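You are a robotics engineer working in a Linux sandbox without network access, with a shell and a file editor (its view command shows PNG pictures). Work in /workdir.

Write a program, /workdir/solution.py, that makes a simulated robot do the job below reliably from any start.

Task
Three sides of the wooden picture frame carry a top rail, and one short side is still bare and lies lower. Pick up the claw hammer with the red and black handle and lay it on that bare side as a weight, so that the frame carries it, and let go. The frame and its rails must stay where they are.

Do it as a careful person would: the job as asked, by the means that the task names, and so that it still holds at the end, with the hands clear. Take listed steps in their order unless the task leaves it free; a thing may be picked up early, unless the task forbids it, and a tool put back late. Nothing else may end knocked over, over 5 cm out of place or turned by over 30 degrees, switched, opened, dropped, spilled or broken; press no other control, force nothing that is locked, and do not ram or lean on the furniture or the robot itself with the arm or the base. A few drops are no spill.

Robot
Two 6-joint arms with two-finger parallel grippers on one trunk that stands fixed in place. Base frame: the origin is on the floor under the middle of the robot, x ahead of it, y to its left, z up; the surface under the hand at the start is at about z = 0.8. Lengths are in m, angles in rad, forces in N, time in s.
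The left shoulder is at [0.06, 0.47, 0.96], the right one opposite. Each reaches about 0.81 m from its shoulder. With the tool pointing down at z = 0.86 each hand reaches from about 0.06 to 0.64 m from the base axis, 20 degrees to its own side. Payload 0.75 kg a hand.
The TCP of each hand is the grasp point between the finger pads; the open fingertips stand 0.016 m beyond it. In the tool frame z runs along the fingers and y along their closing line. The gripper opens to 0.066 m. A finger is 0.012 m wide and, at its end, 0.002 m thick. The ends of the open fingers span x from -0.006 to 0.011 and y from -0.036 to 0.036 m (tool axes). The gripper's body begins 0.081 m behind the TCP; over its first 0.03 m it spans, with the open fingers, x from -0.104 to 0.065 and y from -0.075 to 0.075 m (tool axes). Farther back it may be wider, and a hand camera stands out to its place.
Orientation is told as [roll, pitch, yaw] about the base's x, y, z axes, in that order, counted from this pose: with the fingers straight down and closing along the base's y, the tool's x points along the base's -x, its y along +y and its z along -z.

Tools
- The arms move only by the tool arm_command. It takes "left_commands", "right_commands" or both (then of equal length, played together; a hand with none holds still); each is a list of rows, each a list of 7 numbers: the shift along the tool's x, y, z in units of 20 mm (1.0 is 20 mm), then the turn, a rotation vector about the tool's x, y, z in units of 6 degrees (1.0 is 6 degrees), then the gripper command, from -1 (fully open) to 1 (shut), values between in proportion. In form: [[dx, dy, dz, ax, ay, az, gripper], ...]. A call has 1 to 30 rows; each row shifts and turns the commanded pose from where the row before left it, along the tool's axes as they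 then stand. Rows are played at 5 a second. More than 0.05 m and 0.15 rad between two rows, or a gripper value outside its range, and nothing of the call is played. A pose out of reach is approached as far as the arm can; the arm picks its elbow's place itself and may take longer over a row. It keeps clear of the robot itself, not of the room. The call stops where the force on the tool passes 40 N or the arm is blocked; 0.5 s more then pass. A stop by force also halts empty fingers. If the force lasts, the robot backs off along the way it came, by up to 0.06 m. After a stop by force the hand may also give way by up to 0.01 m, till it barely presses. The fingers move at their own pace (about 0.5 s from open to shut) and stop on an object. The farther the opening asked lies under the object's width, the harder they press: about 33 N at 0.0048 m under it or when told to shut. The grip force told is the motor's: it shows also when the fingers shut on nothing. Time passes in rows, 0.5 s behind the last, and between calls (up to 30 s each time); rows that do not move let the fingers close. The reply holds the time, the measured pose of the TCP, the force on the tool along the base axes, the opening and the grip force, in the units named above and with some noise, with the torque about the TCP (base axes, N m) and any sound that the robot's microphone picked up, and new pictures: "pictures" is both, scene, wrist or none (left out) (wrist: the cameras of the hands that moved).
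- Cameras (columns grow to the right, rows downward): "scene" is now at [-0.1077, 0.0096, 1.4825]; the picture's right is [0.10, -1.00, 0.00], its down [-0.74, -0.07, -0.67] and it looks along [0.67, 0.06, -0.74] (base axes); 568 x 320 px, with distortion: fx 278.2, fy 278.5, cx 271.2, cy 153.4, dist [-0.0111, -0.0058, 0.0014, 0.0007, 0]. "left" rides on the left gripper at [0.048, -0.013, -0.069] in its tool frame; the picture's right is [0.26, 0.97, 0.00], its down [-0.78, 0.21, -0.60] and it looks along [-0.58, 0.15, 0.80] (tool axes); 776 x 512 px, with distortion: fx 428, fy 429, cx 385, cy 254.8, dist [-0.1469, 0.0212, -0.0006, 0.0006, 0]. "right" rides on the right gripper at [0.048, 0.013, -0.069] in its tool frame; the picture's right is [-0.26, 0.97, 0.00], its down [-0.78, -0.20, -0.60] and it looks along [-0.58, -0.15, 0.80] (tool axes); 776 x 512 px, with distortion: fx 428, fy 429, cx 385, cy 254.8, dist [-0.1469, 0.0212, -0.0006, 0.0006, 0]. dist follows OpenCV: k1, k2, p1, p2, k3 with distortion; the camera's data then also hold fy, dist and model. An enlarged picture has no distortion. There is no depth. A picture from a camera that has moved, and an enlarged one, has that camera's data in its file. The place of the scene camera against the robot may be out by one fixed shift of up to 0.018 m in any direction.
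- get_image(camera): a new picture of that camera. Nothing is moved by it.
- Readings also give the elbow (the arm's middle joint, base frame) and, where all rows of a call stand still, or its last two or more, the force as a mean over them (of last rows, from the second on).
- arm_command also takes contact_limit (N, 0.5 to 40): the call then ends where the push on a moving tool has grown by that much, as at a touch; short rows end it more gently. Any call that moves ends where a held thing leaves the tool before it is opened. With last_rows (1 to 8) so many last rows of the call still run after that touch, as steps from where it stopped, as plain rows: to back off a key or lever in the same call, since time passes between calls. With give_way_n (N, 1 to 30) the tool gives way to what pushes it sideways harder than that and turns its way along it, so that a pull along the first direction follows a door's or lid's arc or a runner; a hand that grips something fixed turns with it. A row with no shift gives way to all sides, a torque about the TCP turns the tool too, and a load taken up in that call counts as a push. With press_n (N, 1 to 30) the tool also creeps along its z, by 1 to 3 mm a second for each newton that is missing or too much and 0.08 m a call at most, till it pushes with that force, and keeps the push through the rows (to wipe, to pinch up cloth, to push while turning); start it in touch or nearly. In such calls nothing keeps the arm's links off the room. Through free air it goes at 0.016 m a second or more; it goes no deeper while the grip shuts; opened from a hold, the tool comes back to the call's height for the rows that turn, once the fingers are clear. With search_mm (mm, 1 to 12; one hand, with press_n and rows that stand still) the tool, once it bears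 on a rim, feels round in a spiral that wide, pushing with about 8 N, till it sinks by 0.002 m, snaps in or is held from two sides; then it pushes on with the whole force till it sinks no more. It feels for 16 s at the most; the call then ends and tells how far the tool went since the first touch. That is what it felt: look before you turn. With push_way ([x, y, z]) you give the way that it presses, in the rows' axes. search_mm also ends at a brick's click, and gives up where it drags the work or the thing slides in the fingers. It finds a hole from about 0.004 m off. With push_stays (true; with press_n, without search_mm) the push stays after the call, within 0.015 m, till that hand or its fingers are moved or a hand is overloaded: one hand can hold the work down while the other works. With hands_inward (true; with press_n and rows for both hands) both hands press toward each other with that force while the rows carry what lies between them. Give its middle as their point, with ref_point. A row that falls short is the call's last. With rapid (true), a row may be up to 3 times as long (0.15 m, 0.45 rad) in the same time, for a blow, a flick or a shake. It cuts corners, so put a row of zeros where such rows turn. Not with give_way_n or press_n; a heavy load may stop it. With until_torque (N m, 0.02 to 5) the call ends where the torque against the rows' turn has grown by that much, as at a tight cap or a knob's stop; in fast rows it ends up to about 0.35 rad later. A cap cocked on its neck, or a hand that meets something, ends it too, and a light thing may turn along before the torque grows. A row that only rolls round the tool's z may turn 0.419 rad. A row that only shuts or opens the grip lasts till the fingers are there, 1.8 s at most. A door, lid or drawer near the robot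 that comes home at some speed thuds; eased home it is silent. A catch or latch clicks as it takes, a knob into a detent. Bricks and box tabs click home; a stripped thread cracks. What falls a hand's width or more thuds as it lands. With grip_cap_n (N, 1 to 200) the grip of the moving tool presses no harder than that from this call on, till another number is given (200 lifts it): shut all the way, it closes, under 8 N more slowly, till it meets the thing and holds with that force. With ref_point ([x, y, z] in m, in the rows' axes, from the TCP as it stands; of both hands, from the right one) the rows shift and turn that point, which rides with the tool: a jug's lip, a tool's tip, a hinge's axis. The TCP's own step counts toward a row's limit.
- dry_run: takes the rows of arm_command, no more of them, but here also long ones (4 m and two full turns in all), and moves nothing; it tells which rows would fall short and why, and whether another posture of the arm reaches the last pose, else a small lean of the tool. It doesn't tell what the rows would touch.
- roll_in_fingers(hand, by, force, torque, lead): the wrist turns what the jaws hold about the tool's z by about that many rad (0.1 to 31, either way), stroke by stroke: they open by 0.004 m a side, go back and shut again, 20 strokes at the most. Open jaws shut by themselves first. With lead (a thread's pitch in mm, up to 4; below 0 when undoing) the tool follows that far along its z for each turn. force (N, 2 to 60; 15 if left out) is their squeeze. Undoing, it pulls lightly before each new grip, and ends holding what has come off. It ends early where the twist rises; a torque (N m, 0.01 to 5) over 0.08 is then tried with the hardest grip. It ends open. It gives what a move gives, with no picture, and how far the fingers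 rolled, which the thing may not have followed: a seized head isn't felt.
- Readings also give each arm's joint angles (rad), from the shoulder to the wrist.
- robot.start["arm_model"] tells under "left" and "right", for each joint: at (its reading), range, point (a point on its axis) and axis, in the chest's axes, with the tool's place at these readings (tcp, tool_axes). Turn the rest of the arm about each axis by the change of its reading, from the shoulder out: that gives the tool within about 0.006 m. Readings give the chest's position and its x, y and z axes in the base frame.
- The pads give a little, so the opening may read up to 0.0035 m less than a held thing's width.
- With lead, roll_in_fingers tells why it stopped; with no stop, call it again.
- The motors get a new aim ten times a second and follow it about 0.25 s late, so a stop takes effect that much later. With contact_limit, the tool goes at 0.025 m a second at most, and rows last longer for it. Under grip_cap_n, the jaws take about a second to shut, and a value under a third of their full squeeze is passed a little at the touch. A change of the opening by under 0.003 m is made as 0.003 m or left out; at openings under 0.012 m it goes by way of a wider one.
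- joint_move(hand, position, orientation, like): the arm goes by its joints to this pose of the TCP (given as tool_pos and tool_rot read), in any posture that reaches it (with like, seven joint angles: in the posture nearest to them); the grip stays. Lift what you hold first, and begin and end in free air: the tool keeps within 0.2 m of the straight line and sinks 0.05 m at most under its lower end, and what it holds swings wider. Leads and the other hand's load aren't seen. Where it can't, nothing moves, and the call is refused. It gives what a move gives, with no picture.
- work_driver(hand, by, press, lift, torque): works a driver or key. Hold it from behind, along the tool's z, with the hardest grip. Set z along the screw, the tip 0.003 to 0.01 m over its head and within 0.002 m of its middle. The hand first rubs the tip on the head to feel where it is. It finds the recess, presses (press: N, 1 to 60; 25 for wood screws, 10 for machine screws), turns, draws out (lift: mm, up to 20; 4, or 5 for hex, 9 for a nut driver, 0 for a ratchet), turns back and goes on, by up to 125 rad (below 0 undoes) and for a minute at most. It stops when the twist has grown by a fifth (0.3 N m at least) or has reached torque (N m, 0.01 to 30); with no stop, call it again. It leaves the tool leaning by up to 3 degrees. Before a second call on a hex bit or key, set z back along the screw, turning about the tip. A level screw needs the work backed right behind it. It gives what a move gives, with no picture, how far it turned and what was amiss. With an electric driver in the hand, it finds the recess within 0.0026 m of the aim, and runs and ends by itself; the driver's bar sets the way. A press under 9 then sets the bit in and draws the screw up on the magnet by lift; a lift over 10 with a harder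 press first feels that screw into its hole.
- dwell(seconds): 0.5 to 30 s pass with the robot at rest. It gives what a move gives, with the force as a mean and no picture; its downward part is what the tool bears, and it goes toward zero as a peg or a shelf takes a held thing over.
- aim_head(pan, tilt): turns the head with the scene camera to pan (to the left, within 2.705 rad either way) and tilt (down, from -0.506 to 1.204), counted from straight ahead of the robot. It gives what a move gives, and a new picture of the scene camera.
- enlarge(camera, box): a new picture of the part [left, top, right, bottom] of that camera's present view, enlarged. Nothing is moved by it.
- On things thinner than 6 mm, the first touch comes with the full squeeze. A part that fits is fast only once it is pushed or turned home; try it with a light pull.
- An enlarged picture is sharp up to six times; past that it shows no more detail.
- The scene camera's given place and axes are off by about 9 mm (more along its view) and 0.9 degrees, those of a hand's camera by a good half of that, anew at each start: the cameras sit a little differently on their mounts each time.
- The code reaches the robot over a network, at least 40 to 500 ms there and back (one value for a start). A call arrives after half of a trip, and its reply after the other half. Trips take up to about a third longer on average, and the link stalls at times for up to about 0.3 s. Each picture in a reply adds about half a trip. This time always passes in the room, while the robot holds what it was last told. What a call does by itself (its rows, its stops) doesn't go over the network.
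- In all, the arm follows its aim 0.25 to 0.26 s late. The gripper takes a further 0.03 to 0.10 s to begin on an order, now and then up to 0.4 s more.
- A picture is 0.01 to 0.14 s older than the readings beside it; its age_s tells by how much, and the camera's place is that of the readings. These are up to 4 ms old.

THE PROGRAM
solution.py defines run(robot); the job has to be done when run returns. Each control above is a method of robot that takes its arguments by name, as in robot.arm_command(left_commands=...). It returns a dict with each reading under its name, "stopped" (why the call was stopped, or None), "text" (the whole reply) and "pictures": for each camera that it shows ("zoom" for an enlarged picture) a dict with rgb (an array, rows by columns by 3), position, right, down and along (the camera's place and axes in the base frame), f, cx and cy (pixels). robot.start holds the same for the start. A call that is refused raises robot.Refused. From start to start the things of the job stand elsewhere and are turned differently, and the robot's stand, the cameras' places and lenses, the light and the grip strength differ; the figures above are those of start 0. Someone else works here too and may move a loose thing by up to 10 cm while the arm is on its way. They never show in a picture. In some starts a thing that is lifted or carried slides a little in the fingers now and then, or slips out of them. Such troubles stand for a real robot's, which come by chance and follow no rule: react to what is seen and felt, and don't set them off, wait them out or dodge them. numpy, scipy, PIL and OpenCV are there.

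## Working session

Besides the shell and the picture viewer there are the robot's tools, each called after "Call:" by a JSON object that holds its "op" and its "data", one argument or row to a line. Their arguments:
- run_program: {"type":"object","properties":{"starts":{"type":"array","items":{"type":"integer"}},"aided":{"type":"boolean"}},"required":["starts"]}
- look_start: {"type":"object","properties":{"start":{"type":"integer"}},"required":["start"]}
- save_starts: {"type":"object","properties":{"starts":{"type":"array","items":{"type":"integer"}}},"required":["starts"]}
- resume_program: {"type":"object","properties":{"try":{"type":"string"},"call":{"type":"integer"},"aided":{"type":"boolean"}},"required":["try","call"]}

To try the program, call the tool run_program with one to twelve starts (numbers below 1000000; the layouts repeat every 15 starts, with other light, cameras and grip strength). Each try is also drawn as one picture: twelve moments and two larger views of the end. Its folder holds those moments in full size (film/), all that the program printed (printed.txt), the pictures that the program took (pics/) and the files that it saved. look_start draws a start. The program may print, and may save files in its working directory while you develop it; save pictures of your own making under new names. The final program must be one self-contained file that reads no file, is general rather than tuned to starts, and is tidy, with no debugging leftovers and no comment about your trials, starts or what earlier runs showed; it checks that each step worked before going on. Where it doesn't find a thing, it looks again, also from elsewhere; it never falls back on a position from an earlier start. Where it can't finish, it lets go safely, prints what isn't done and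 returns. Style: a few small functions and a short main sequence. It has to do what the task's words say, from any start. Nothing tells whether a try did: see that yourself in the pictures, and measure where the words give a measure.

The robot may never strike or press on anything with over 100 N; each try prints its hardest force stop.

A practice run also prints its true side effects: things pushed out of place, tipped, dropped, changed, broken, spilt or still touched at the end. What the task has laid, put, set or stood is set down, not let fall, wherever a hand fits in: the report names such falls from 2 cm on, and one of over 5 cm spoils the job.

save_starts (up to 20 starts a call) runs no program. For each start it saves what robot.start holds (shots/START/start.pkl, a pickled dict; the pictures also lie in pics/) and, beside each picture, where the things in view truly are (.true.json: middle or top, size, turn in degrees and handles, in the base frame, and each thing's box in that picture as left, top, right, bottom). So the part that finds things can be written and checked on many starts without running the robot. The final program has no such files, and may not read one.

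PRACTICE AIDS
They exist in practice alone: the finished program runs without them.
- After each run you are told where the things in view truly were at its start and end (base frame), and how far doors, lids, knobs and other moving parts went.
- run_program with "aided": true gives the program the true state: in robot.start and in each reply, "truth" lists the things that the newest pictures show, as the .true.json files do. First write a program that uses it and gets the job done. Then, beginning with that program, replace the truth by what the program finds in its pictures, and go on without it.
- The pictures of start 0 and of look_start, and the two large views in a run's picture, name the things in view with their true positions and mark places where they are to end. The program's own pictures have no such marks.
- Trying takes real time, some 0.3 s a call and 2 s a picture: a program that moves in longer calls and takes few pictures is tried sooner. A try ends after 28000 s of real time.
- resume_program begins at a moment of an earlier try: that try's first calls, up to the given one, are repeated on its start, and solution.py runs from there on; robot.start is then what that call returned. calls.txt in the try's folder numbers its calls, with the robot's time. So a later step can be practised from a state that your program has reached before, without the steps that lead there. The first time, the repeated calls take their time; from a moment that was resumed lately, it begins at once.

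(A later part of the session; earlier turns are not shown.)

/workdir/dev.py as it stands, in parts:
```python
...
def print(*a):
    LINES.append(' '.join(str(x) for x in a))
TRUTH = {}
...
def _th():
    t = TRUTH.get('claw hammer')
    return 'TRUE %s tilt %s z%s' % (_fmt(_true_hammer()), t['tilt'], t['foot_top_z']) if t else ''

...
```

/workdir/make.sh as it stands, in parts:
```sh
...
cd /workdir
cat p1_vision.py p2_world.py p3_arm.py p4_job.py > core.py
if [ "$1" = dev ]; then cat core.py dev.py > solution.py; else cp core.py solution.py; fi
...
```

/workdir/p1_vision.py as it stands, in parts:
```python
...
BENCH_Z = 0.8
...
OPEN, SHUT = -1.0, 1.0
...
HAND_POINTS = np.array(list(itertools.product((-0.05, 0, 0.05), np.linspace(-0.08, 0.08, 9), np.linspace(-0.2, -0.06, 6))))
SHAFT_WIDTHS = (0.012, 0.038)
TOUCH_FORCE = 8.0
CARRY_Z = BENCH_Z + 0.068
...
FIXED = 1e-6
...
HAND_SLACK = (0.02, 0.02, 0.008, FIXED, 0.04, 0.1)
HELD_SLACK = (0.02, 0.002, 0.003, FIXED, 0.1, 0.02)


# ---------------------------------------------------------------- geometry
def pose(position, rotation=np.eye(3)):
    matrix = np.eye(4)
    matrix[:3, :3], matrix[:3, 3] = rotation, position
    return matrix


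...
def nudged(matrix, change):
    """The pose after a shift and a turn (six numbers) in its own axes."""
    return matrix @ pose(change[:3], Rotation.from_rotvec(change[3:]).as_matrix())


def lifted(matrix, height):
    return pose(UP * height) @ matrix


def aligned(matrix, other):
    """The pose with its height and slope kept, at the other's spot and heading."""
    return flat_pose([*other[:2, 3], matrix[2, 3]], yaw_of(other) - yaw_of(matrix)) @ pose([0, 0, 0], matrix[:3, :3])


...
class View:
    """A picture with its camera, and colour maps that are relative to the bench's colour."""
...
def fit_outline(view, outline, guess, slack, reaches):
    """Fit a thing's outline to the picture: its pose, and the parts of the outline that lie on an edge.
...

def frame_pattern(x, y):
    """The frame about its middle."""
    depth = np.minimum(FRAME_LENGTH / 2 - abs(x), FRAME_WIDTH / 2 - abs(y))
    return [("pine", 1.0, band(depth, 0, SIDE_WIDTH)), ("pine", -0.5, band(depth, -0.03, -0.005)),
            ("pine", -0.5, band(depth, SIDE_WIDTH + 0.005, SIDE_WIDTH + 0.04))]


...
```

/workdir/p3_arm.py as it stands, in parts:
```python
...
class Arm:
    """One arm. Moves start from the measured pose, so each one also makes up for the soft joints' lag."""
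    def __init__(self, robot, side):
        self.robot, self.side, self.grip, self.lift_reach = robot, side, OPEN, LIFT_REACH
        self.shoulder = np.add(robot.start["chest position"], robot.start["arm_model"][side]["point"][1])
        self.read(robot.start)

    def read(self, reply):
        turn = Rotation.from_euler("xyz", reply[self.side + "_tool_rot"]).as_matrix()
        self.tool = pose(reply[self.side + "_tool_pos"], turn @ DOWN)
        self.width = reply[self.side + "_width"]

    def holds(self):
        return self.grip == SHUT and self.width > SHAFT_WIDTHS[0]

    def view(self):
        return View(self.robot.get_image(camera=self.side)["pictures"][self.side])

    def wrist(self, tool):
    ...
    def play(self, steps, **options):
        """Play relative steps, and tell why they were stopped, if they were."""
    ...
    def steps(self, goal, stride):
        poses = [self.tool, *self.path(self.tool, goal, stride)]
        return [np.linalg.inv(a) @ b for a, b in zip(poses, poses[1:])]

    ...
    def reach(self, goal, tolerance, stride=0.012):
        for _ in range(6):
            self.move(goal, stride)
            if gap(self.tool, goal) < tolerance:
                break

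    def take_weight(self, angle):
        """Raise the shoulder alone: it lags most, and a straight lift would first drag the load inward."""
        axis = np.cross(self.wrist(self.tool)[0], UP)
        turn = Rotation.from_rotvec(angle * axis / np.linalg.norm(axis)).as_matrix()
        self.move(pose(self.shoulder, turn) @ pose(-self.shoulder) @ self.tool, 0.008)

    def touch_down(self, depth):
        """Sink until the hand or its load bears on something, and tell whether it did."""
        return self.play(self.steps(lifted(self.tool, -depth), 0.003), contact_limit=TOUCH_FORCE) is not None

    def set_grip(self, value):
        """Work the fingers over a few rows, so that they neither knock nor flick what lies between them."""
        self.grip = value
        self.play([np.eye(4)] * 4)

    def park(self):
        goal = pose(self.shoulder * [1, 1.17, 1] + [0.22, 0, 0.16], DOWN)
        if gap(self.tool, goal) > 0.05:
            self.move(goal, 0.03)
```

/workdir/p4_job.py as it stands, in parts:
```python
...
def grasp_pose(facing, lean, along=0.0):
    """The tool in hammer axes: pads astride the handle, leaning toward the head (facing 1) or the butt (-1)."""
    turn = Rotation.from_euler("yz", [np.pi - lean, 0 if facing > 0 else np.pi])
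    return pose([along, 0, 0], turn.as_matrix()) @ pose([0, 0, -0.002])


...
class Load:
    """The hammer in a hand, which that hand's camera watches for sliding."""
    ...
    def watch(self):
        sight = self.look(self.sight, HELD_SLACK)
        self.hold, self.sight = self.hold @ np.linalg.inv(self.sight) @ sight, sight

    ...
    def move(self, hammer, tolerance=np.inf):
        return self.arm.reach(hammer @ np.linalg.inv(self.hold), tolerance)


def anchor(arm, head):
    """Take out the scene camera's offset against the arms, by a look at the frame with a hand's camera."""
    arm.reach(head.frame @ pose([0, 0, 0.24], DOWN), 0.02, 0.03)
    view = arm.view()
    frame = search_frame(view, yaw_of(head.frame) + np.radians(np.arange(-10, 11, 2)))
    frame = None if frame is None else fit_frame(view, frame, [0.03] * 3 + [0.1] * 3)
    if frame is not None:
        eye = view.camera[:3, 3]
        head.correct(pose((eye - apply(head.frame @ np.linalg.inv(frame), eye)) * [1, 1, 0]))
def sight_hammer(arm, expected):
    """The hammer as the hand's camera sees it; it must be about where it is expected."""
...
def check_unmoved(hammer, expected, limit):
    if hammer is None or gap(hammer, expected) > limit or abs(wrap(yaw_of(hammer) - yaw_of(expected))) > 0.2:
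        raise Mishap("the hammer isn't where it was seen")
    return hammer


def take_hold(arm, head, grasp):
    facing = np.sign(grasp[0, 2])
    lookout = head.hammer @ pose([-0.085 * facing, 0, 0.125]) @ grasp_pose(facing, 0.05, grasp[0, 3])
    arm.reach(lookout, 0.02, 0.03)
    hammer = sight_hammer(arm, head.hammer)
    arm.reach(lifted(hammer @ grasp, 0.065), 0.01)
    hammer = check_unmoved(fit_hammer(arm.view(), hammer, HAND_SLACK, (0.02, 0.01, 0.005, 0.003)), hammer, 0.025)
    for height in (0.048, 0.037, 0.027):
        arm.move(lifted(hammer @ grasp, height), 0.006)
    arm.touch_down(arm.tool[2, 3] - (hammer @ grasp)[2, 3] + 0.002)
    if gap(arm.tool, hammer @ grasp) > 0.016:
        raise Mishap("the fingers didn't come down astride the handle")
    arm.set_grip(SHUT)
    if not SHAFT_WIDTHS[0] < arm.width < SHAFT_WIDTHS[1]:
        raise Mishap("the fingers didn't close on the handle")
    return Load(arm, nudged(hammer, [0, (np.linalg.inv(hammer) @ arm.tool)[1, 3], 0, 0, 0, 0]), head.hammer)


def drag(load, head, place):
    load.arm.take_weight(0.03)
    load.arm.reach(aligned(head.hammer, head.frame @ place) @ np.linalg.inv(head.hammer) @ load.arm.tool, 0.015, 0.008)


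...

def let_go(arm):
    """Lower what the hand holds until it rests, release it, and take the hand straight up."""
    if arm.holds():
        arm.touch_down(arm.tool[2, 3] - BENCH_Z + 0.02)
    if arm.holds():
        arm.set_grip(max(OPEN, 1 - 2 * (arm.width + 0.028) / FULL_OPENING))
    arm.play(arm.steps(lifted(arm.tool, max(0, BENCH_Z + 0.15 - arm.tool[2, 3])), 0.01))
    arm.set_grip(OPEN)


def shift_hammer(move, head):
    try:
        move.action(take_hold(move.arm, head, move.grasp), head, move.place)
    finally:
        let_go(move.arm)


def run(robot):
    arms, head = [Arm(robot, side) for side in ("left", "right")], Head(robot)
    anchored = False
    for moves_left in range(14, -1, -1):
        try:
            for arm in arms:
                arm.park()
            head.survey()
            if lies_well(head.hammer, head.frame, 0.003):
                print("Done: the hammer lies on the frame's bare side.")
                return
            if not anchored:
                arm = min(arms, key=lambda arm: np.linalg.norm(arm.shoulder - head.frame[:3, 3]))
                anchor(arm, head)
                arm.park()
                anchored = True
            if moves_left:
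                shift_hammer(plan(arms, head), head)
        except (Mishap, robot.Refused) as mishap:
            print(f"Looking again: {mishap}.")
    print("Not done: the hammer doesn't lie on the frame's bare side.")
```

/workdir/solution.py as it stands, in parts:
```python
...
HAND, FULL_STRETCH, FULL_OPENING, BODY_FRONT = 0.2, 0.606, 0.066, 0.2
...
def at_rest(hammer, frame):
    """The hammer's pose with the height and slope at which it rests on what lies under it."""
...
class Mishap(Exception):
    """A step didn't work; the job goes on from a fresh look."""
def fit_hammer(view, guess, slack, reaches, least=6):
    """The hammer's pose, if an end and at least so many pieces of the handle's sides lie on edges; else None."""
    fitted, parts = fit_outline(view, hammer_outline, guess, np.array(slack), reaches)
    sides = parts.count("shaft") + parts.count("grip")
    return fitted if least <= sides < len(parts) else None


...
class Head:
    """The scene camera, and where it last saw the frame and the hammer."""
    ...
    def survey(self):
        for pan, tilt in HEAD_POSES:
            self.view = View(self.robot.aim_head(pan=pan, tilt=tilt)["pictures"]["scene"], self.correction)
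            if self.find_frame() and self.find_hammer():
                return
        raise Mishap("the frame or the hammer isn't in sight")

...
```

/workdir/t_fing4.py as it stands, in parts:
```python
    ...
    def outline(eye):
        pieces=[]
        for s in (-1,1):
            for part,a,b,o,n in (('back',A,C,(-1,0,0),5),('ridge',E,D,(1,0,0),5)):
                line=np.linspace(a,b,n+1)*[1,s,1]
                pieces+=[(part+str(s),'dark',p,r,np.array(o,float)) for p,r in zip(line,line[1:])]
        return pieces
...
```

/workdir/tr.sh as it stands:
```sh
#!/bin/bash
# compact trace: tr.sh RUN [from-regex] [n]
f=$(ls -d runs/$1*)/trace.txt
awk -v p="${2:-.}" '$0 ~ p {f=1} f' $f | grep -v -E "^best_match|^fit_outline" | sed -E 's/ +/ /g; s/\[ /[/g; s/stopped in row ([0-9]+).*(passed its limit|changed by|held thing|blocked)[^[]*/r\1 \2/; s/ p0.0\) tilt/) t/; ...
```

```bash
cd /workdir; mkdir -p old2; cp p?_*.py dev.py old2/; python3 - <<'E'
import re
def sub(f,a,b):
    s=open(f).read(); assert s.count(a)==1,(f,a,s.count(a)); open(f,'w').write(s.replace(a,b))
sub('p1_vision.py','''SHAFT_WIDTHS = (0.012, 0.038)
''','''# In tool axes: the point of the pads that is to bear on the handle, and two long edges of an open finger.
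PAD = np.array([0.0033, 0, 0.003])
FINGER_EDGES = np.array([[[-0.0022, 0.0338, 0.016], [-0.0101, 0.0338, -0.025]],
                         [[0.0086, 0.0358, 0.016], [0.0180, 0.0502, -0.025]]])
SHAFT_WIDTHS = (0.012, 0.038)
''')
sub('p1_vision.py','''HELD_SLACK = (0.02, 0.002, 0.003, FIXED, 0.1, 0.02)
''','''HELD_SLACK = (0.02, 0.002, 0.003, FIXED, 0.1, 0.02)
MOUNT_SLACK = (0.0035, 0.0035, 0.0035, 0.005, 0.005, 0.005)
''')
sub('p1_vision.py','''def frame_pattern(x, y):''','''def finger_outline(eye):
    """Pieces of the open fingers' outline."""
    pieces = []
    for (tip, root), side in itertools.product(FINGER_EDGES, (-1, 1)):
        line = np.linspace(tip, root, 6) * [1, side, 1]
        pieces += [("finger", "dark", a, b, np.array([np.sign(root[0]), 0, 0])) for a, b in zip(line, line[1:])]
    return pieces


def frame_pattern(x, y):''')
sub('p1_vision.py','''def aligned(matrix, other):''','''def backed(tool, distance):
    return tool @ pose([0, 0, -distance])


def aligned(matrix, other):''')
sub('p3_arm.py','''        self.read(robot.start)

''','''        self.mount = None
        self.read(robot.start)
        self.find_mount(robot.start["pictures"][side])

''')
sub('p3_arm.py','''    def view(self):
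        return View(self.robot.get_image(camera=self.side)["pictures"][self.side])
''','''    def find_mount(self, picture):
        """Take out the hand camera's offset on its mount, by where it sees the open fingers."""
        fingers, parts = fit_outline(View(picture), finger_outline, self.tool, MOUNT_SLACK, (0.014, 0.007, 0.003, 0.0015))
        if len(parts) >= 15:
            self.mount = np.linalg.inv(fingers) @ self.tool

    def view(self):
        reply = self.robot.get_image(camera=self.side)
        self.read(reply)
        picture = reply["pictures"][self.side]
        if self.mount is None and self.grip == OPEN:
            self.find_mount(picture)
        return View(picture) if self.mount is None else View(picture, self.tool @ self.mount @ np.linalg.inv(self.tool))
''')
sub('p3_arm.py','''    def touch_down(self, depth):
        """Sink until the hand or its load bears on something, and tell whether it did."""
        return self.play(self.steps(lifted(self.tool, -depth), 0.003), contact_limit=TOUCH_FORCE) is not None
''','''    def feel_to(self, goal):
        """Creep toward the goal until the hand or its load bears on something."""
        self.play(self.steps(goal, 0.003), contact_limit=TOUCH_FORCE)
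''')
sub('p4_job.py','pose([along, 0, 0], turn.as_matrix()) @ pose([0, 0, -0.002])','pose([along, 0, 0], turn.as_matrix()) @ pose(-PAD)')
sub('p4_job.py','arm.touch_down(arm.tool[2, 3] - BENCH_Z + 0.02)','arm.feel_to(lifted(arm.tool, BENCH_Z - 0.02 - arm.tool[2, 3]))')
s=open('p4_job.py').read()
a=s.index('def take_hold'); b=s.index('def drag(load')
s=s[:a]+'''def resight_hammer(arm, expected):
    return check_unmoved(fit_hammer(arm.view(), expected, HAND_SLACK, (0.02, 0.01, 0.005, 0.003)), expected, 0.025)


def take_hold(arm, head, grasp):
    """Come in along the fingers, looking on the way, and shut them once they are at the right spot of the handle."""
    facing = np.sign(grasp[0, 2])
    arm.reach(head.hammer @ pose([-0.085 * facing, 0, 0.125]) @ grasp_pose(facing, 0.05, grasp[0, 3]), 0.02, 0.03)
    hammer = sight_hammer(arm, head.hammer)
    arm.reach(backed(hammer @ grasp, 0.065), 0.01)
    hammer = resight_hammer(arm, hammer)
    for distances in ((0.048, 0.036, 0.026), (0.01,), (0.01,), (0.01,)):
        for distance in distances:
            arm.move(backed(hammer @ grasp, distance), 0.006)
        arm.feel_to(backed(hammer @ grasp, -0.003))
        hammer = resight_hammer(arm, hammer)
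        miss = (np.linalg.inv(hammer @ grasp) @ arm.tool)[:3, 3]
        if np.all(abs(miss) < (0.003, 0.008, 0.005)):
            break
    if np.linalg.norm(miss) > 0.016:
        raise Mishap("the fingers didn't come down astride the handle")
    arm.set_grip(SHUT)
    if not SHAFT_WIDTHS[0] < arm.width < SHAFT_WIDTHS[1]:
        raise Mishap("the fingers didn't close on the handle")
    return Load(arm, nudged(hammer, [0, (np.linalg.inv(hammer) @ arm.tool)[1, 3], 0, 0, 0, 0]), head.hammer)


'''+s[b:]
open('p4_job.py','w').write(s)
E
cat make.sh; grep -n "get_image" runs/009_start4/calls.txt | head -3
cat > exp1.py <<'E'

def _bite(s):
    al=(PAD[0]-s[0,3])/s[0,0]; return 'along %.1f depth %.1f y %.1f pitch %.1f'%(al*1000,(s[2,3]+al*s[2,0])*1000,s[1,3]*1000,np.degrees(np.arcsin(s[2,0])))
def _run(robot):
    arms, head = [Arm(robot, side) for side in ("left", "right")], Head(robot)
    for arm in arms: arm.park(); print('plan mount',arm.mount[:3,3]*1000)
    head.survey(); anchor(arms[0],head); arms[0].park(); head.survey()
    arm=arms[1]
    for k,along in enumerate((0.004,-0.002,-0.008,-0.014,0.001,-0.005,-0.011)):
        try:
            load=take_hold(arm,head,grasp_pose(-1 if k<4 else 1,0.3,along))
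            print('plan grasp',along,_bite(load.sight),'w %.1f'%(arm.width*1000))
            arm.take_weight(0.06); arm.reach(lifted(arm.tool,0.85-arm.tool[2,3]),0.008)
            load.watch(); print('plan   lifted',_bite(load.sight),_th())
            for cap in (20,14,10):
                arm.play([np.eye(4)]*8,grip_cap_n=cap)
                if not arm.holds(): break
                load.watch(); print('plan   cap',cap,_bite(load.sight),_th())
                if TRUTH['claw hammer']['tilt']>6: break
        except Mishap as m: print('plan',m)
        arm.play([np.eye(4)]*2,grip_cap_n=200)
        let_go(arm); arm.park(); head.survey()
E
./make.sh dev; cat exp1.py >> solution.py
```

```text
#!/bin/bash
cd /workdir
cat p1_vision.py p2_world.py p3_arm.py p4_job.py > core.py
if [ "$1" = dev ]; then cat core.py dev.py > solution.py; else cp core.py solution.py; fi
python3 -m py_compile solution.py && wc -l solution.py
7:7 14.5 s get_image
10:10 21.3 s get_image
12:12 25.0 s get_image
852 solution.py
```

Call:
{"op": "run_program", "data": {
  "starts": [4],
  "aided": true
}}

```text
start 4: the program crashed; ended at 14 s after 7 calls; force stops 0; side effects: none; picture: runs/010_start4/film.png
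truly, at the start (base frame, m): claw hammer middle [0.356, -0.229, 0.813], turned -109.0 degrees; frame front side top [0.271, 0.216, 0.813], turned -92.0 degrees; long mitred rail middle [0.513, 0.015, 0.819], turned -2.0 degrees; picture frame middle [0.526, 0.205, 0.806], turned -90.0 degrees; long mitred rail middle [0.538, 0.393, 0.819], turned 177.0 degrees
truly, at the end (base frame, m): claw hammer middle [0.356, -0.229, 0.813], turned -109.0 degrees; frame front side top [0.271, 0.216, 0.813], turned -92.0 degrees; sheet sander switch middle [0.531, -0.563, 0.969], slid to 0.0 (shut 0.0, open 0.01); pliers middle [0.285, -0.57, 0.808], turned -52.0 degrees; rear paper clamp middle [0.47, -0.603, 0.819], turned to -0.0 degrees (shut 0.0, open 70.0); sheet sander middle [0.525, -0.57, 0.883], turned 52.0 degrees; picture frame middle [0.526, 0.205, 0.806], turned -90.0 degrees; long mitred rail middle [0.538, 0.393, 0.819], turned 177.0 degrees; long mitred rail middle [0.513, 0.015, 0.819], turned -2.0 degrees; knotty offcut middle [0.27, 0.555, 0.806], turned -89.0 degrees; front paper clamp middle [0.581, -0.46, 0.819], turned to -0.0 degrees (shut 0.0, open 70.0)
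truly, parts that move: sheet sander switch slides from 0 (shut) to 10 (open) mm: 0 at the start, 0 to 0 on the way, 0 at the end; rear paper clamp turns from 0 (shut) to 70 (open) degrees: -0 at the start, -0 to -0 on the way, -0 at the end; front paper clamp turns from 0 (shut) to 70 (open) degrees: -0 at the start, -0 to -0 on the way, -0 at the end
plan mount [-0.2  5.1  3.5]
plan mount [ 8.   5.9 -6.2]
FINAL (109 -532 0 y-107.0 p0.0) clear [-125.9 -135.8 -372.2 -351.8 -325.3 -298.8 -264.4] TRUE (322 -318 813 y-109.0 p0.0) tilt 1 z[0.798, 0.828]
Traceback (most recent call last):
  File "solution.py", line 842, in run
    _run(Spy(robot))
    ~~~~^^^^^^^^^^^^
  File "solution.py", line 859, in _run
    head.survey(); anchor(arms[0],head); arms[0].park(); head.survey()
                   ~~~~~~^^^^^^^^^^^^^^
  File "solution.py", line 818, in g
    out = f(*a, **k); print(name, show(out, *a)); return out
  File "solution.py", line 658, in anchor
    view = arm.view()
  File "solution.py", line 472, in view
    self.read(reply)
    ~~~~~~~~~^^^^^^^
  File "solution.py", line 457, in read
    turn = Rotation.from_euler("xyz", reply[self.side + "_tool_rot"]).as_matrix()
                                      ~~~~~^^^^^^^^^^^^^^^^^^^^^^^^^
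KeyError: 'left_tool_rot'
```

```bash
cd /workdir; python3 - <<'E'
def sub(f,a,b):
    s=open(f).read(); assert s.count(a)==1,(f,a,s.count(a)); open(f,'w').write(s.replace(a,b))
sub('p3_arm.py','''        reply = self.robot.get_image(camera=self.side)
        self.read(reply)
        picture = reply["pictures"][self.side]
''','''        picture = self.robot.get_image(camera=self.side)["pictures"][self.side]
''')
E
./make.sh dev; cat exp1.py >> solution.py
```

```text
850 solution.py
```

Call:
{"op": "run_program", "data": {
  "starts": [4],
  "aided": true
}}

```text
start 4: the program ran to its end; ended at 344 s after 229 calls; force stops 0; side effects: none; picture: runs/011_start4/film.png
truly, at the start (base frame, m): claw hammer middle [0.356, -0.229, 0.813], turned -109.0 degrees; frame front side top [0.271, 0.216, 0.813], turned -92.0 degrees; long mitred rail middle [0.513, 0.015, 0.819], turned -2.0 degrees; picture frame middle [0.526, 0.205, 0.806], turned -90.0 degrees; long mitred rail middle [0.538, 0.393, 0.819], turned 177.0 degrees
truly, at the end (base frame, m): claw hammer middle [0.409, -0.202, 0.813], turned -110.0 degrees; frame front side top [0.271, 0.216, 0.813], turned -92.0 degrees; sheet sander switch middle [0.531, -0.563, 0.969], slid to 0.0 (shut 0.0, open 0.01); pliers middle [0.285, -0.57, 0.808], turned -52.0 degrees; knotty offcut middle [0.27, 0.555, 0.806], turned -89.0 degrees; belt sander plug middle [0.343, 0.658, 0.812], turned 162.0 degrees; rear paper clamp middle [0.47, -0.603, 0.819], turned to -0.0 degrees (shut 0.0, open 70.0); sheet sander middle [0.525, -0.57, 0.883], turned 52.0 degrees; belt sander cord middle [0.46, 0.731, 0.809]; black dust bag middle [0.266, 0.842, 0.819]; long mitred rail middle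 [0.538, 0.393, 0.819], turned 177.0 degrees; front paper clamp middle [0.581, -0.46, 0.819], turned to -0.0 degrees (shut 0.0, open 70.0)
truly, parts that move: sheet sander switch slides from 0 (shut) to 10 (open) mm: 0 at the start, 0 to 0 on the way, 0 at the end; rear paper clamp turns from 0 (shut) to 70 (open) degrees: -0 at the start, -0 to -0 on the way, -0 at the end; front paper clamp turns from 0 (shut) to 70 (open) degrees: -0 at the start, -0 to -0 on the way, -0 at the end
5 pitch -17.0 TRUE (323 -318 847 y-109.0 p0.0) tilt 1 z[0.83, 0.864]
plan   cap 10 along 2.0 depth 6.1 y -2.4 pitch -17.1 TRUE (324 -318 847 y-109.0 p0.0) tilt 1 z[0.83, 0.864]
plan grasp -0.002 along -9.6 depth 7.6 y -2.1 pitch -17.3 w 23.5
plan   lifted along -9.6 depth 7.7 y -2.4 pitch -17.3 TRUE (332 -318 842 y-109.0 p0.0) tilt 1 z[0.826, 0.858]
plan   cap 20 along -9.6 depth 7.7 y -2.7 pitch -17.2 TRUE (333 -318 843 y-109.0 p0.0) tilt 1 z[0.827, 0.86]
plan   cap 14 along -9.9 depth 7.2 y -1.9 pitch -12.9 TRUE (333 -318 850 y-109.0 p0.0) tilt 5 z[0.821, 0.88]
plan   cap 10 along -8.0 depth 10.5 y -2.8 pitch 0.5 TRUE (333 -320 867 y-108.0 p0.0) tilt 17 z[0.804, 0.93]
plan grasp -0.008 along -19.7 depth 5.1 y -1.7 pitch -16.6 w 23.2
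plan   lifted along -19.7 depth 5.1 y -1.7 pitch -16.6 TRUE (345 -303 813 y-108.0 p0.0) tilt 1 z[0.798, 0.828]
plan grasp -0.014 along -15.7 depth 5.9 y -1.6 pitch -17.6 w 23.5
plan the hammer slipped out of the fingers
plan grasp 0.001 along 1.1 depth 6.7 y -1.0 pitch 16.5 w 23.5
plan   lifted along 0.5 depth 7.3 y -1.3 pitch 16.1 TRUE (351 -304 843 y-108.0 p0.0) tilt 0 z[0.828, 0.857]
plan   cap 20 along -0.6 depth 8.3 y -1.1 pitch 10.7 TRUE (352 -304 833 y-108.0 p0.0) tilt 6 z[0.802, 0.864]
plan   cap 14 along -0.3 depth 8.5 y -1.4 pitch 9.7 TRUE (353 -304 832 y-108.0 p0.0) tilt 7 z[0.799, 0.866]
plan grasp -0.005 along -3.6 depth 6.2 y -1.1 pitch 17.4 w 23.2
plan   lifted along -3.9 depth 6.4 y -1.2 pitch 16.9 TRUE (360 -300 846 y-109.0 p0.0) tilt 1 z[0.828, 0.863]
plan   cap 20 along -3.9 depth 6.7 y -1.2 pitch 16.6 TRUE (360 -300 847 y-109.0 p0.0) tilt 1 z[0.83, 0.864]
plan   cap 14 along -4.3 depth 7.4 y -1.6 pitch 13.4 TRUE (361 -299 842 y-109.0 p0.0) tilt 3 z[0.819, 0.864]
plan   cap 10 along -5.0 depth 8.0 y -1.3 pitch 9.2 TRUE (361 -300 834 y-109.0 p0.0) tilt 8 z[0.797, 0.871]
plan grasp -0.011 along -11.2 depth 6.1 y -1.5 pitch 15.5 w 23.5
plan   lifted along -11.9 depth 6.6 y -1.6 pitch 15.2 TRUE (364 -295 843 y-110.0 p0.0) tilt 0 z[0.828, 0.858]
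plan   cap 20 along -12.5 depth 6.5 y -1.7 pitch 15.7 TRUE (365 -296 846 y-110.0 p0.0) tilt 0 z[0.831, 0.861]
plan   cap 14 along -12.9 depth 7.0 y -1.6 pitch 15.7 TRUE (366 -296 846 y-110.0 p0.0) tilt 0 z[0.832, 0.861]
plan   cap 10 along -13.1 depth 6.9 y -1.9 pitch 15.8 TRUE (366 -295 847 y-110.0 p0.0) tilt 1 z[0.832, 0.863]
FINAL (160 -502 0 y-108.0 p0.0) clear [ -97.6 -108.1 -387.  -365.9 -339.2 -312.5 -277.7] TRUE (373 -290 813 y-110.0 p0.0) tilt 1 z[0.798, 0.828]
```

```bash
cd /workdir; grep ^plan runs/011_start4/trace.txt | head -8; ./tr.sh 011_start4 "plan mount" 130 | grep -v "^watch" | tail -n +10 | cut -c1-175 | head -90
```

```text
plan mount [-0.2  5.1  3.5]
plan mount [ 8.   5.9 -6.2]
plan grasp 0.004 along 2.2 depth 6.4 y -2.1 pitch -17.2 w 23.2
plan   lifted along 1.9 depth 6.2 y -2.6 pitch -17.2 TRUE (321 -319 843 y-109.0 p0.0) tilt 1 z[0.828, 0.859]
plan   cap 20 along 2.1 depth 6.8 y -2.8 pitch -17.2 TRUE (323 -319 845 y-109.0 p0.0) tilt 1 z[0.829, 0.861]
plan   cap 14 along 2.3 depth 6.5 y -2.5 pitch -17.0 TRUE (323 -318 847 y-109.0 p0.0) tilt 1 z[0.83, 0.864]
plan   cap 10 along 2.0 depth 6.1 y -2.4 pitch -17.1 TRUE (324 -318 847 y-109.0 p0.0) tilt 1 z[0.83, 0.864]
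plan grasp -0.002 along -9.6 depth 7.6 y -2.1 pitch -17.3 w 23.5
 #12 t23 r 12r p [286.6 -403.3 946. ] F [-1.1 -1.4 6.8] w66.1 (322 -318 813 y-109.0) t 1 z[0.798, 0.828]  | err [2.1 -0.6 4.8] [0.2 -0.6 -0.1] D 0.294
 #14 t26 r 10r p [313.6 -334.6 872.5] F [-0.5 -2.5 7. ] w66.1 (322 -318 813 y-109.0) t 1 z[0.798, 0.828]  | err [0.3 -1. -1.8] [-0.3 0.5 -0.2] D 0.266
 #16 t28 r 4r p [317. -332. 858.9] F [-1.4 -1.7 6.8] w66.1 (322 -318 813 y-109.0) t 1 z[0.798, 0.828]  | err [-1.4 -0.1 -0.5] [0.3 -0.1 0.4] D 0.265
 #17 t29 r 3r p [319.3 -327.7 848.2] F [-1.4 -2.3 6.9] w66.1 (322 -318 813 y-109.0) t 1 z[0.798, 0.828]  | err [-0.3 0.7 0.2] [0.1 -0.1 -0.2] D 0.265
 #18 t30 r 3r p [320.2 -326.1 838.2] F [-3.5 -3. 6.4] w66.1 (322 -318 813 y-109.0) t 1 z[0.798, 0.828]  | err [-0.4 -0.6 -0.3] [-0.1 0.3 -0.2] D 0.265
 #19 t33 r 10r CL p [322.6 -319.8 818.8] F [0.8 1.4 -1.3] w66.1 (322 -318 813 y-109.0) t 1 z[0.798, 0.828] STOP r10 changed by
 #21 t35 r 4r p [322.1 -320.1 818.7] F [0.3 1.1 -0.3] w23.2 (323 -318 813 y-109.0) t 1 z[0.798, 0.828] 
plan grasp 0.004 along 2.2 depth 6.4 y -2.1 pitch -17.2 w 23.2
 #23 t37 r 4r p [324.3 -319.2 825.9] F [11.5 4.5 -16.2] w23.2 (325 -317 822 y-109.0) t 1 z[0.805, 0.839]  | err [-5.2 -1.9 -10.9] [-0.8 1.9 0.4] D 0.264
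 #24 t38 r 4r p [320.7 -320.7 847.5] F [1.8 0.8 -19.9] w23.2 (321 -319 843 y-109.0) t 1 z[0.828, 0.859]  | err [-3.6 -1.5 -2.5] [-0.2 0.4 0. ] D 0.267
plan lifted along 1.9 depth 6.2 y -2.6 pitch -17.2 (321 -319 843 y-109.0) t 1 z[0.828, 0.859]
 #26 t41 r 8r p [322.1 -320.6 849.8] F [1.4 -0.3 -17.7] w23.5 (323 -319 845 y-109.0) t 1 z[0.829, 0.861] 
plan cap 20 along 2.1 depth 6.8 y -2.8 pitch -17.2 (323 -319 845 y-109.0) t 1 z[0.829, 0.861]
 #28 t44 r 8r p [322.8 -319.7 850.6] F [5.5 3.5 -14.4] w23.5 (323 -318 847 y-109.0) t 1 z[0.83, 0.864] 
plan cap 14 along 2.3 depth 6.5 y -2.5 pitch -17.0 (323 -318 847 y-109.0) t 1 z[0.83, 0.864]
 #30 t46 r 8r p [323. -319.9 850.9] F [6.7 2. -15.2] w23.8 (324 -318 847 y-109.0) t 1 z[0.83, 0.864] 
plan cap 10 along 2.0 depth 6.1 y -2.4 pitch -17.1 (324 -318 847 y-109.0) t 1 z[0.83, 0.864]
 #32 t48 r 2r p [323.1 -319.9 851.1] F [4.9 3.3 -15.9] w23.2 (324 -318 847 y-109.0) t 1 z[0.83, 0.864] 
 #33 t49 r 24r CL p [327.7 -317.7 850.3] F [2.4 0.8 -5.8] w23.2 (328 -316 848 y-109.0) t 3 z[0.827, 0.869] STOP r5 changed by
 #34 t51 r 4r p [327.5 -317.5 850.2] F [1.9 -0.7 -1.9] w51.2 (329 -316 813 y-109.0) t 1 z[0.798, 0.828] 
 #35 t54 r 10r p [324. -318.8 943.3] F [2. 1.6 -9.8] w51.2 (329 -316 813 y-109.0) t 1 z[0.798, 0.828] 
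 #36 t56 r 4r p [324.1 -318.4 943.8] F [-3.3 0.7 -1.3] w66.1 (329 -316 813 y-109.0) t 1 z[0.798, 0.828] 
 #37 t60 r 15r p [276.5 -549. 1125.2] F [-7.4 4.3 -9. ] w66.1 (329 -316 813 y-109.0) t 1 z[0.798, 0.828]  | err [-3.6 1. 5.3] [1. -1.3 -0.4] D 0.430
survey frame (231 213 813 y-2.7 p0.0) true (231 217 813 y-2.0 p0.0) hammer (321 -322 813 y-109.4 p0.0) (329 -316 813 y-109.0) t 1 z[0.798, 0.828]
 #41 t65 r 12r p [298.8 -399.5 944.4] F [0. -1.3 5.9] w66.1 (329 -316 813 y-109.0) t 1 z[0.798, 0.828]  | err [3.8 -3.9 3.2] [-0.8 -0.4 -0.6] D 0.305
 #43 t68 r 10r p [322.8 -325.1 872.9] F [1.1 -1.8 7.4] w66.1 (329 -316 813 y-109.0) t 1 z[0.798, 0.828]  | err [-0.8 1.4 -1.4] [0.4 -0.1 0.2] D 0.275
 #45 t70 r 4r p [323. -325.8 857.9] F [-9.8 -4.3 2.9] w66.1 (329 -316 813 y-109.0) t 1 z[0.798, 0.828]  | err [-5.2 -0.7 -2.7] [-0. 0.7 0.3] D 0.275
 #46 t71 r 3r p [329.9 -322.3 850.2] F [-7.7 -3.9 4. ] w66.1 (329 -316 813 y-109.0) t 1 z[0.798, 0.828]  | err [0.5 -0.7 1.1] [-0.4 0.1 -0.3] D 0.278
 #47 t73 r 3r p [333.6 -318. 841.1] F [-0.6 -2.1 6.9] w66.1 (329 -316 813 y-109.0) t 1 z[0.798, 0.828]  | err [3.2 0.8 1.5] [0.2 -0.5 0.4] D 0.279
 #48 t76 r 11r CL p [334.9 -310.4 819.1] F [3.1 -0.3 5.8] w66.1 (329 -316 813 y-109.0) t 1 z[0.798, 0.828] STOP r11 changed by
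 #50 t77 r 3r p [332. -312.6 818.8] F [-1.5 -0.7 -8.5] w66.1 (329 -316 813 y-109.0) t 1 z[0.798, 0.828]  | err [-3. -3. -5.7] [-0.4 0.8 -0.5] D 0.279
 #51 t79 r 4r CL p [336.8 -307.3 820.1] F [5.6 3.7 -2.6] w66.1 (329 -316 813 y-109.0) t 1 z[0.798, 0.828] STOP r4 changed by
 #53 t81 r 4r p [335.7 -308. 820.1] F [4.5 3.8 -0.4] w23.5 (332 -317 813 y-109.0) t 1 z[0.798, 0.828] 
plan grasp -0.002 along -9.6 depth 7.6 y -2.1 pitch -17.3 w 23.5
 #55 t83 r 4r p [339.3 -307.1 831.1] F [11.3 4.8 -17.1] w23.5 (336 -316 826 y-109.0) t 1 z[0.808, 0.843]  | err [-3.6 -2.1 -8.2] [-0.7 1.4 0.2] D 0.281
 #56 t84 r 3r p [335.9 -308.6 847.5] F [1.1 2.7 -20.2] w23.5 (332 -318 842 y-109.0) t 1 z[0.826, 0.858]  | err [-3.4 -1.5 -2.5] [-0.4 0.5 0.2] D 0.283
plan lifted along -9.6 depth 7.7 y -2.4 pitch -17.3 (332 -318 842 y-109.0) t 1 z[0.826, 0.858]
 #58 t87 r 8r p [336.6 -308.3 848.8] F [6. 3.1 -16.5] w23.8 (333 -318 843 y-109.0) t 1 z[0.827, 0.86] 
plan cap 20 along -9.6 depth 7.7 y -2.7 pitch -17.2 (333 -318 843 y-109.0) t 1 z[0.827, 0.86]
 #60 t90 r 8r p [337.2 -308.1 849.4] F [3.5 3.8 -16.1] w23.8 (333 -318 850 y-109.0) t 5 z[0.821, 0.88] 
plan cap 14 along -9.9 depth 7.2 y -1.9 pitch -12.9 (333 -318 850 y-109.0) t 5 z[0.821, 0.88]
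 #62 t92 r 8r p [337.9 -307.8 850.3] F [1.2 2.2 -14.2] w23.8 (333 -320 867 y-108.0) t 17 z[0.804, 0.93] 
plan cap 10 along -8.0 depth 10.5 y -2.8 pitch 0.5 (333 -320 867 y-108.0) t 17 z[0.804, 0.93]
 #64 t93 r 2r p [338.2 -308.1 850.5] F [2.6 0.1 -15.1] w23.5 (333 -321 867 y-108.0) t 17 z[0.805, 0.93] 
 #65 t95 r 24r CL p [342. -306.1 849.6] F [-2.6 -0.1 -3.3] w23.5 (336 -318 868 y-108.0) t 18 z[0.804, 0.933] STOP r5 changed by
 #66 t97 r 4r p [342.7 -305.9 850. ] F [4.5 1. -1.7] w51.5 (340 -305 813 y-108.0) t 1 z[0.798, 0.828] ['heard: thud']
 #67 t100 r 11r p [338.8 -307.1 943.7] F [2.4 0.3 -9.8] w51.5 (340 -305 813 y-108.0) t 1 z[0.798, 0.828] 
 #68 t103 r 4r p [339.8 -306.9 944.9] F [3.6 1.7 2.8] w65.5 (340 -305 813 y-108.0) t 1 z[0.798, 0.828] 
 #69 t106 r 15r p [277.1 -549.6 1122.6] F [-7.6 3.6 -10.3] w65.5 (340 -305 813 y-108.0) t 1 z[0.798, 0.828]  | err [-3. 0.4 2.7] [0.9 -1.3 0.1] D 0.428
survey frame (231 213 813 y-2.7 p0.0) true (231 217 813 y-2.0 p0.0) hammer (333 -312 813 y-108.0 p0.0) (340 -305 813 y-108.0) t 1 z[0.798, 0.828]
 #73 t112 r 12r p [313.6 -382.7 944.9] F [0.2 -1.4 7.1] w65.5 (340 -305 813 y-108.0) t 1 z[0.798, 0.828]  | err [2.6 -2.2 3.7] [-0.2 -0.1 -0.5] D 0.321
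 #75 t115 r 10r p [337. -311.8 874.7] F [-0.2 -0.6 5.9] w65.5 (340 -305 813 y-108.0) t 1 z[0.798, 0.828]  | err [-1. -0.9 0.2] [-0. 0. 0.1] D 0.296
 #77 t117 r 4r p [340.4 -310.3 858.9] F [-7. -4.3 3.9] w65.5 (340 -305 813 y-108.0) t 1 z[0.798, 0.828]  | err [-2. -0.8 -1.7] [0.2 0.3 0. ] D 0.296
 #78 t118 r 3r p [343.3 -307.1 848.5] F [-7.6 -3.6 4.3] w65.5 (340 -305 813 y-108.0) t 1 z[0.798, 0.828]  | err [-0.2 -1.1 -0.7] [-0.3 -0. -0.1] D 0.296
 #79 t119 r 3r p [343.9 -302.5 839.6] F [-6.6 -3.5 4.6] w65.5 (340 -305 813 y-108.0) t 1 z[0.798, 0.828]  | err [-0.5 0.6 -0. ] [-0.3 -0. -0.1] D 0.296
 #80 t122 r 10r CL p [346.4 -297.1 818.8] F [-4.5 -1.9 -1.7] w65.8 (340 -305 813 y-108.0) t 1 z[0.798, 0.828] STOP r10 changed by
 #82 t124 r 3r p [345.4 -296.1 819.7] F [-3. -2. -7.8] w65.5 (340 -305 813 y-108.0) t 1 z[0.798, 0.828]  | err [-2.4 -0.9 -5.3] [-0.1 0.8 0.3] D 0.299
 #83 t125 r 4r CL p [351. -291.3 821.2] F [-1.2 0.5 -2. ] w65.5 (340 -305 813 y-108.0) t 1 z[0.798, 0.828] STOP r4 changed by
 #85 t127 r 3r p [345.6 -297.5 819.5] F [8.9 4.2 -9.7] w65.5 (340 -305 813 y-108.0) t 1 z[0.798, 0.828]  | err [-1.9 -1.1 -5.6] [-0.6 0.7 -0. ] D 0.299
 #86 t128 r 3r CL p [351.1 -293.5 821.4] F [-4.3 -3.2 5.1] w65.5 (340 -305 813 y-108.0) t 1 z[0.798, 0.828] 
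 #88 t130 r 3r p [349.3 -287.3 823.4] F [-10.5 -5.5 2.1] w65.5 (340 -305 813 y-108.0) t 1 z[0.798, 0.828]  | err [-1.6 -0.2 -0.6] [0.3 -0.4 0.1] D 0.303
 #89 t132 r 5r CL p [350.5 -286.2 818.4] F [-3.1 -1.8 1.1] w65.5 (340 -305 813 y-108.0) t 1 z[0.798, 0.828] STOP r5 changed by
 #91 t134 r 4r p [350.1 -286.5 818.4] F [1.4 -1.4 2.9] w23.2 (342 -305 813 y-108.0) t 1 z[0.798, 0.828] 
plan grasp -0.008 along -19.7 depth 5.1 y -1.7 pitch -16.6 w 23.2
 #93 t136 r 4r p [352.8 -285.2 827.4] F [8.7 3.8 -15.5] w23.2 (345 -304 828 y-108.0) t 5 z[0.8, 0.857]  | err [-4.4 -2.1 -11.7] [-0.9 1.9 0. ] D 0.307
 #94 t137 r 3r p [352.5 -285.2 853.4] F [0.2 -0.3 -10.2] w24.1 (345 -303 814 y-108.0) t 1 z[0.798, 0.829] ['heard: thud'] | err [-0.3 0. 3.4] [0.4 -0.6 -0.1] D 0.310
plan lifted along -19.7 depth 5.1 y -1.7 pitch -16.6 (345 -303 813 y-108.0) t 1 z[0.798, 0.828]
 #96 t138 r 8r p [352.9 -284.8 854.1] F [2.4 1.5 1.6] w0.0 (345 -303 813 y-108.0) t 1 z[0.798, 0.828] STOP r1 held thing
 #97 t139 r 2r p [352.9 -284.9 854. ] F [2.7 2.4 2.5] w0.0 (345 -303 813 y-108.0) t 1 z[0.798, 0.828] 
 #98 t142 r 10r p [350.1 -286.4 940.7] F [1.9 1.1 -10.2] w0.0 (345 -303 813 y-108.0) t 1 z[0.798, 0.828] 
 #99 t145 r 4r p [350.4 -286.5 940.9] F [3.5 1.7 3.2] w66.1 (345 -303 813 y-108.0) t 1 z[0.798, 0.828] 
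 #100 t148 r 15r p [277.5 -547.6 1124.9] F [-7.9 3.6 -8.8] w66.1 (345 -303 813 y-108.0) t 1 z[0.798, 0.828]  | err [-2.6 2.4 5. ] [1.1 -1.5 -0.1] D 0.430
survey frame (231 213 813 y-2.7 p0.0) true (231 217 813 y-2.0 p0.0) hammer (338 -311 813 y-107.9 p0.0) (345 -303 813 y-108.0) t 1 z[0.798, 0.828]
 #104 t154 r 12r p [319.7 -375.2 944.4] F [0.5 -1.2 6.5] w66.1 (345 -303 813 y-108.0) t 1 z[0.798, 0.828]  | err [1.9 -2.2 3.2] [-0.3 -0.2 -0.3] D 0.327
 #106 t157 r 10r p [343.7 -306.5 873.9] F [1.9 -0.6 6.2] w66.1 (345 -303 813 y-108.0) t 1 z[0.798, 0.828]  | err [-0.8 -2.4 -1.4] [-0.2 0.2 0.1] D 0.304
 #108 t159 r 4r p [344.3 -302.6 859.3] F [-9.2 -5.3 2.6] w66.1 (345 -303 813 y-108.0) t 1 z[0.798, 0.828]  | err [-4.4 -0.4 -3. ] [0.1 0.6 0.5] D 0.304
 #109 t160 r 3r p [351.5 -298.4 851.7] F [-6.9 -3.9 3.9] w66.1 (345 -303 813 y-108.0) t 1 z[0.798, 0.828]  | err [1.7 0.4 0.8] [-0. -0.1 -0.3] D 0.307
 #110 t161 r 3r p [352.7 -295. 843.7] F [-0.9 -0.2 7. ] w66.1 (345 -303 813 y-108.0) t 1 z[0.798, 0.828]  | err [2. 1. 2.4] [-0.2 -0.5 -0. ] D 0.307
 #111 t164 r 11r CL p [354.4 -289.5 818.9] F [2.7 1.5 3.6] w66.1 (345 -303 813 y-108.0) t 1 z[0.798, 0.828] STOP r11 changed by
 #113 t167 r 4r p [353.9 -289.4 818.9] F [3.4 1.4 4.1] w23.5 (347 -304 813 y-108.0) t 1 z[0.798, 0.828] 
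plan grasp -0.014 along -15.7 depth 5.9 y -1.6 pitch -17.6 w 23.5
 #115 t168 r 4r p [357. -288.7 827.4] F [10.7 6.4 -16.2] w23.5 (352 -304 825 y-107.0) t 3 z[0.803, 0.847]  | err [-4.1 -2.5 -12.3] [-1. 1.8 0.1] D 0.305
 #116 t170 r 3r p [355.7 -289.1 853.4] F [3.5 1.5 2.4] w0.0 (353 -303 813 y-107.0) t 1 z[0.798, 0.828] STOP r3 held thing
plan the hammer slipped out of the fingers
 #117 t171 r 2r p [355.6 -289.2 853.4] F [2.6 1.7 2.3] w0.0 (353 -303 813 y-107.0) t 1 z[0.798, 0.828] 
 #118 t174 r 10r p [352.8 -290. 940.8] F [2.3 0.2 -10.6] w0.0 (353 -303 813 y-107.0) t 1 z[0.798, 0.828] 
 #119 t176 r 4r p [352.9 -289.9 941.8] F [-3.4 -0.7 -1.3] w66.1 (353 -303 813 y-107.0) t 1 z[0.798, 0.828] 
 #120 t180 r 15r p [276.7 -548.9 1124.8] F [-6.7 3.7 -8.3] w66.1 (353 -303 813 y-107.0) t 1 z[0.798, 0.828]  | err [-3.4 1.1 4.9] [1. -1.6 0.3] D 0.429
survey frame (231 213 813 y-2.7 p0.0) true (231 217 813 y-2.0 p0.0) hammer (344 -310 813 y-107.6 p0.0) (353 -303 813 y-107.0) t 1 z[0.798, 0.828]
 #124 t187 r 17r p [368.2 -242.2 937.8] F [-10.3 -8.5 0.2] w66.1 (353 -303 813 y-107.0) t 1 z[0.798, 0.828]  | err [0.6 -7.3 -3.4] [-0.8 0.7 -0.3] D 0.433
```

```bash
cd /workdir; python3 - <<'E'
def sub(f,a,b):
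    s=open(f).read(); assert s.count(a)==1,(f,a,s.count(a)); open(f,'w').write(s.replace(a,b))
s=open('p4_job.py').read()
a=s.index('    arm.reach(backed(hammer @ grasp, 0.065), 0.01)'); b=s.index('    if np.linalg.norm(miss) > 0.016')
s=s[:a]+'''    for attempt in range(3):
        arm.reach(backed(hammer @ grasp, 0.065), 0.01)
        if attempt == 0:
            hammer = resight_hammer(arm, hammer)
        for distance in (0.048, 0.036, 0.026):
            arm.move(backed(hammer @ grasp, distance), 0.006)
        arm.feel_to(backed(hammer @ grasp, -0.003))
        hammer = resight_hammer(arm, hammer)
        miss = (np.linalg.inv(hammer @ grasp) @ arm.tool)[:3, 3]
        if np.all(abs(miss) < (0.005, 0.012, 0.007)):
            break
'''+s[b:]
a=s.index('def let_go'); b=s.index('def run(robot)')
s=s[:a]+'''def let_go(arm):
    """Open the fingers, at first no wider than needed, and take the hand straight up."""
    if arm.holds():
        arm.set_grip(max(OPEN, 1 - 2 * (arm.width + 0.028) / FULL_OPENING))
    arm.play(arm.steps(lifted(arm.tool, max(0, BENCH_Z + 0.15 - arm.tool[2, 3])), 0.01))
    arm.set_grip(OPEN)


def shift_hammer(move, head):
    load = None
    try:
        load = take_hold(move.arm, head, move.grasp)
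        move.action(load, head, move.place)
    finally:
        if load is not None:
            load.set_down(head.frame)
        let_go(move.arm)


'''+s[b:]
s=s.replace('''        return self.arm.reach(hammer @ np.linalg.inv(self.hold), tolerance)
''','''        self.arm.reach(hammer @ np.linalg.inv(self.hold), tolerance)

    def set_down(self, frame):
        """Lower the hammer until it rests. Friction can feel like a touch, so a stop that is too high doesn't count."""
        for _ in range(4):
            rest = at_rest(self.hammer(), frame)[2, 3]
            if self.arm.holds():
                self.arm.feel_to(lifted(self.arm.tool, rest - 0.04 - self.hammer()[2, 3]))
            if self.hammer()[2, 3] < rest + 0.008:
                break
''')
open('p4_job.py','w').write(s)
E
cat > exp1.py <<'E'

def _bite(s):
    al=(PAD[0]-s[0,3])/s[0,0]; return 'al %.1f dep %.1f p %.1f'%(al*1000,(s[2,3]+al*s[2,0])*1000,np.degrees(np.arcsin(s[2,0])))
def _run(robot):
    arms, head = [Arm(robot, side) for side in ("left", "right")], Head(robot)
    for arm in arms: arm.park(); print('plan mount',arm.mount[:3,3]*1000)
    head.survey(); anchor(arms[0],head); arms[0].park(); head.survey()
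    arm=arms[1]
    for facing,lean,along in ((-1,.49,-.003),(-1,.49,.003),(-1,.49,.009),(1,.49,-.006),(1,.49,-.012),(1,.49,-.018),(-1,.1,-.003),(-1,.1,.007),(1,.1,-.005),(1,.1,-.015)):
        load=None; out='plan %d %.2f %.0f'%(facing,lean,along*1000)
        try:
            load=take_hold(arm,head,grasp_pose(facing,lean,along))
            out+=' | '+_bite(load.sight)
            arm.take_weight(0.06); arm.reach(lifted(arm.tool,0.85-arm.tool[2,3]),0.008)
            load.watch(); out+=' | lift '+_bite(load.sight); p0=load.sight[2,0]
            for cap in (16,12,9,7):
                arm.play([np.eye(4)]*6,grip_cap_n=cap)
                if not arm.holds(): break
                load.watch(); d=np.degrees(load.sight[2,0]-p0); out+=' | %d: %.1f'%(cap,d)
                if abs(d)>3: break
        except Mishap as m: out+=str(m)
        print(out)
        arm.play([np.eye(4)]*2,grip_cap_n=200)
        if load: load.set_down(head.frame)
        let_go(arm); arm.park(); head.survey()
E
./make.sh dev; cat exp1.py >> solution.py
```

```text
862 solution.py
```

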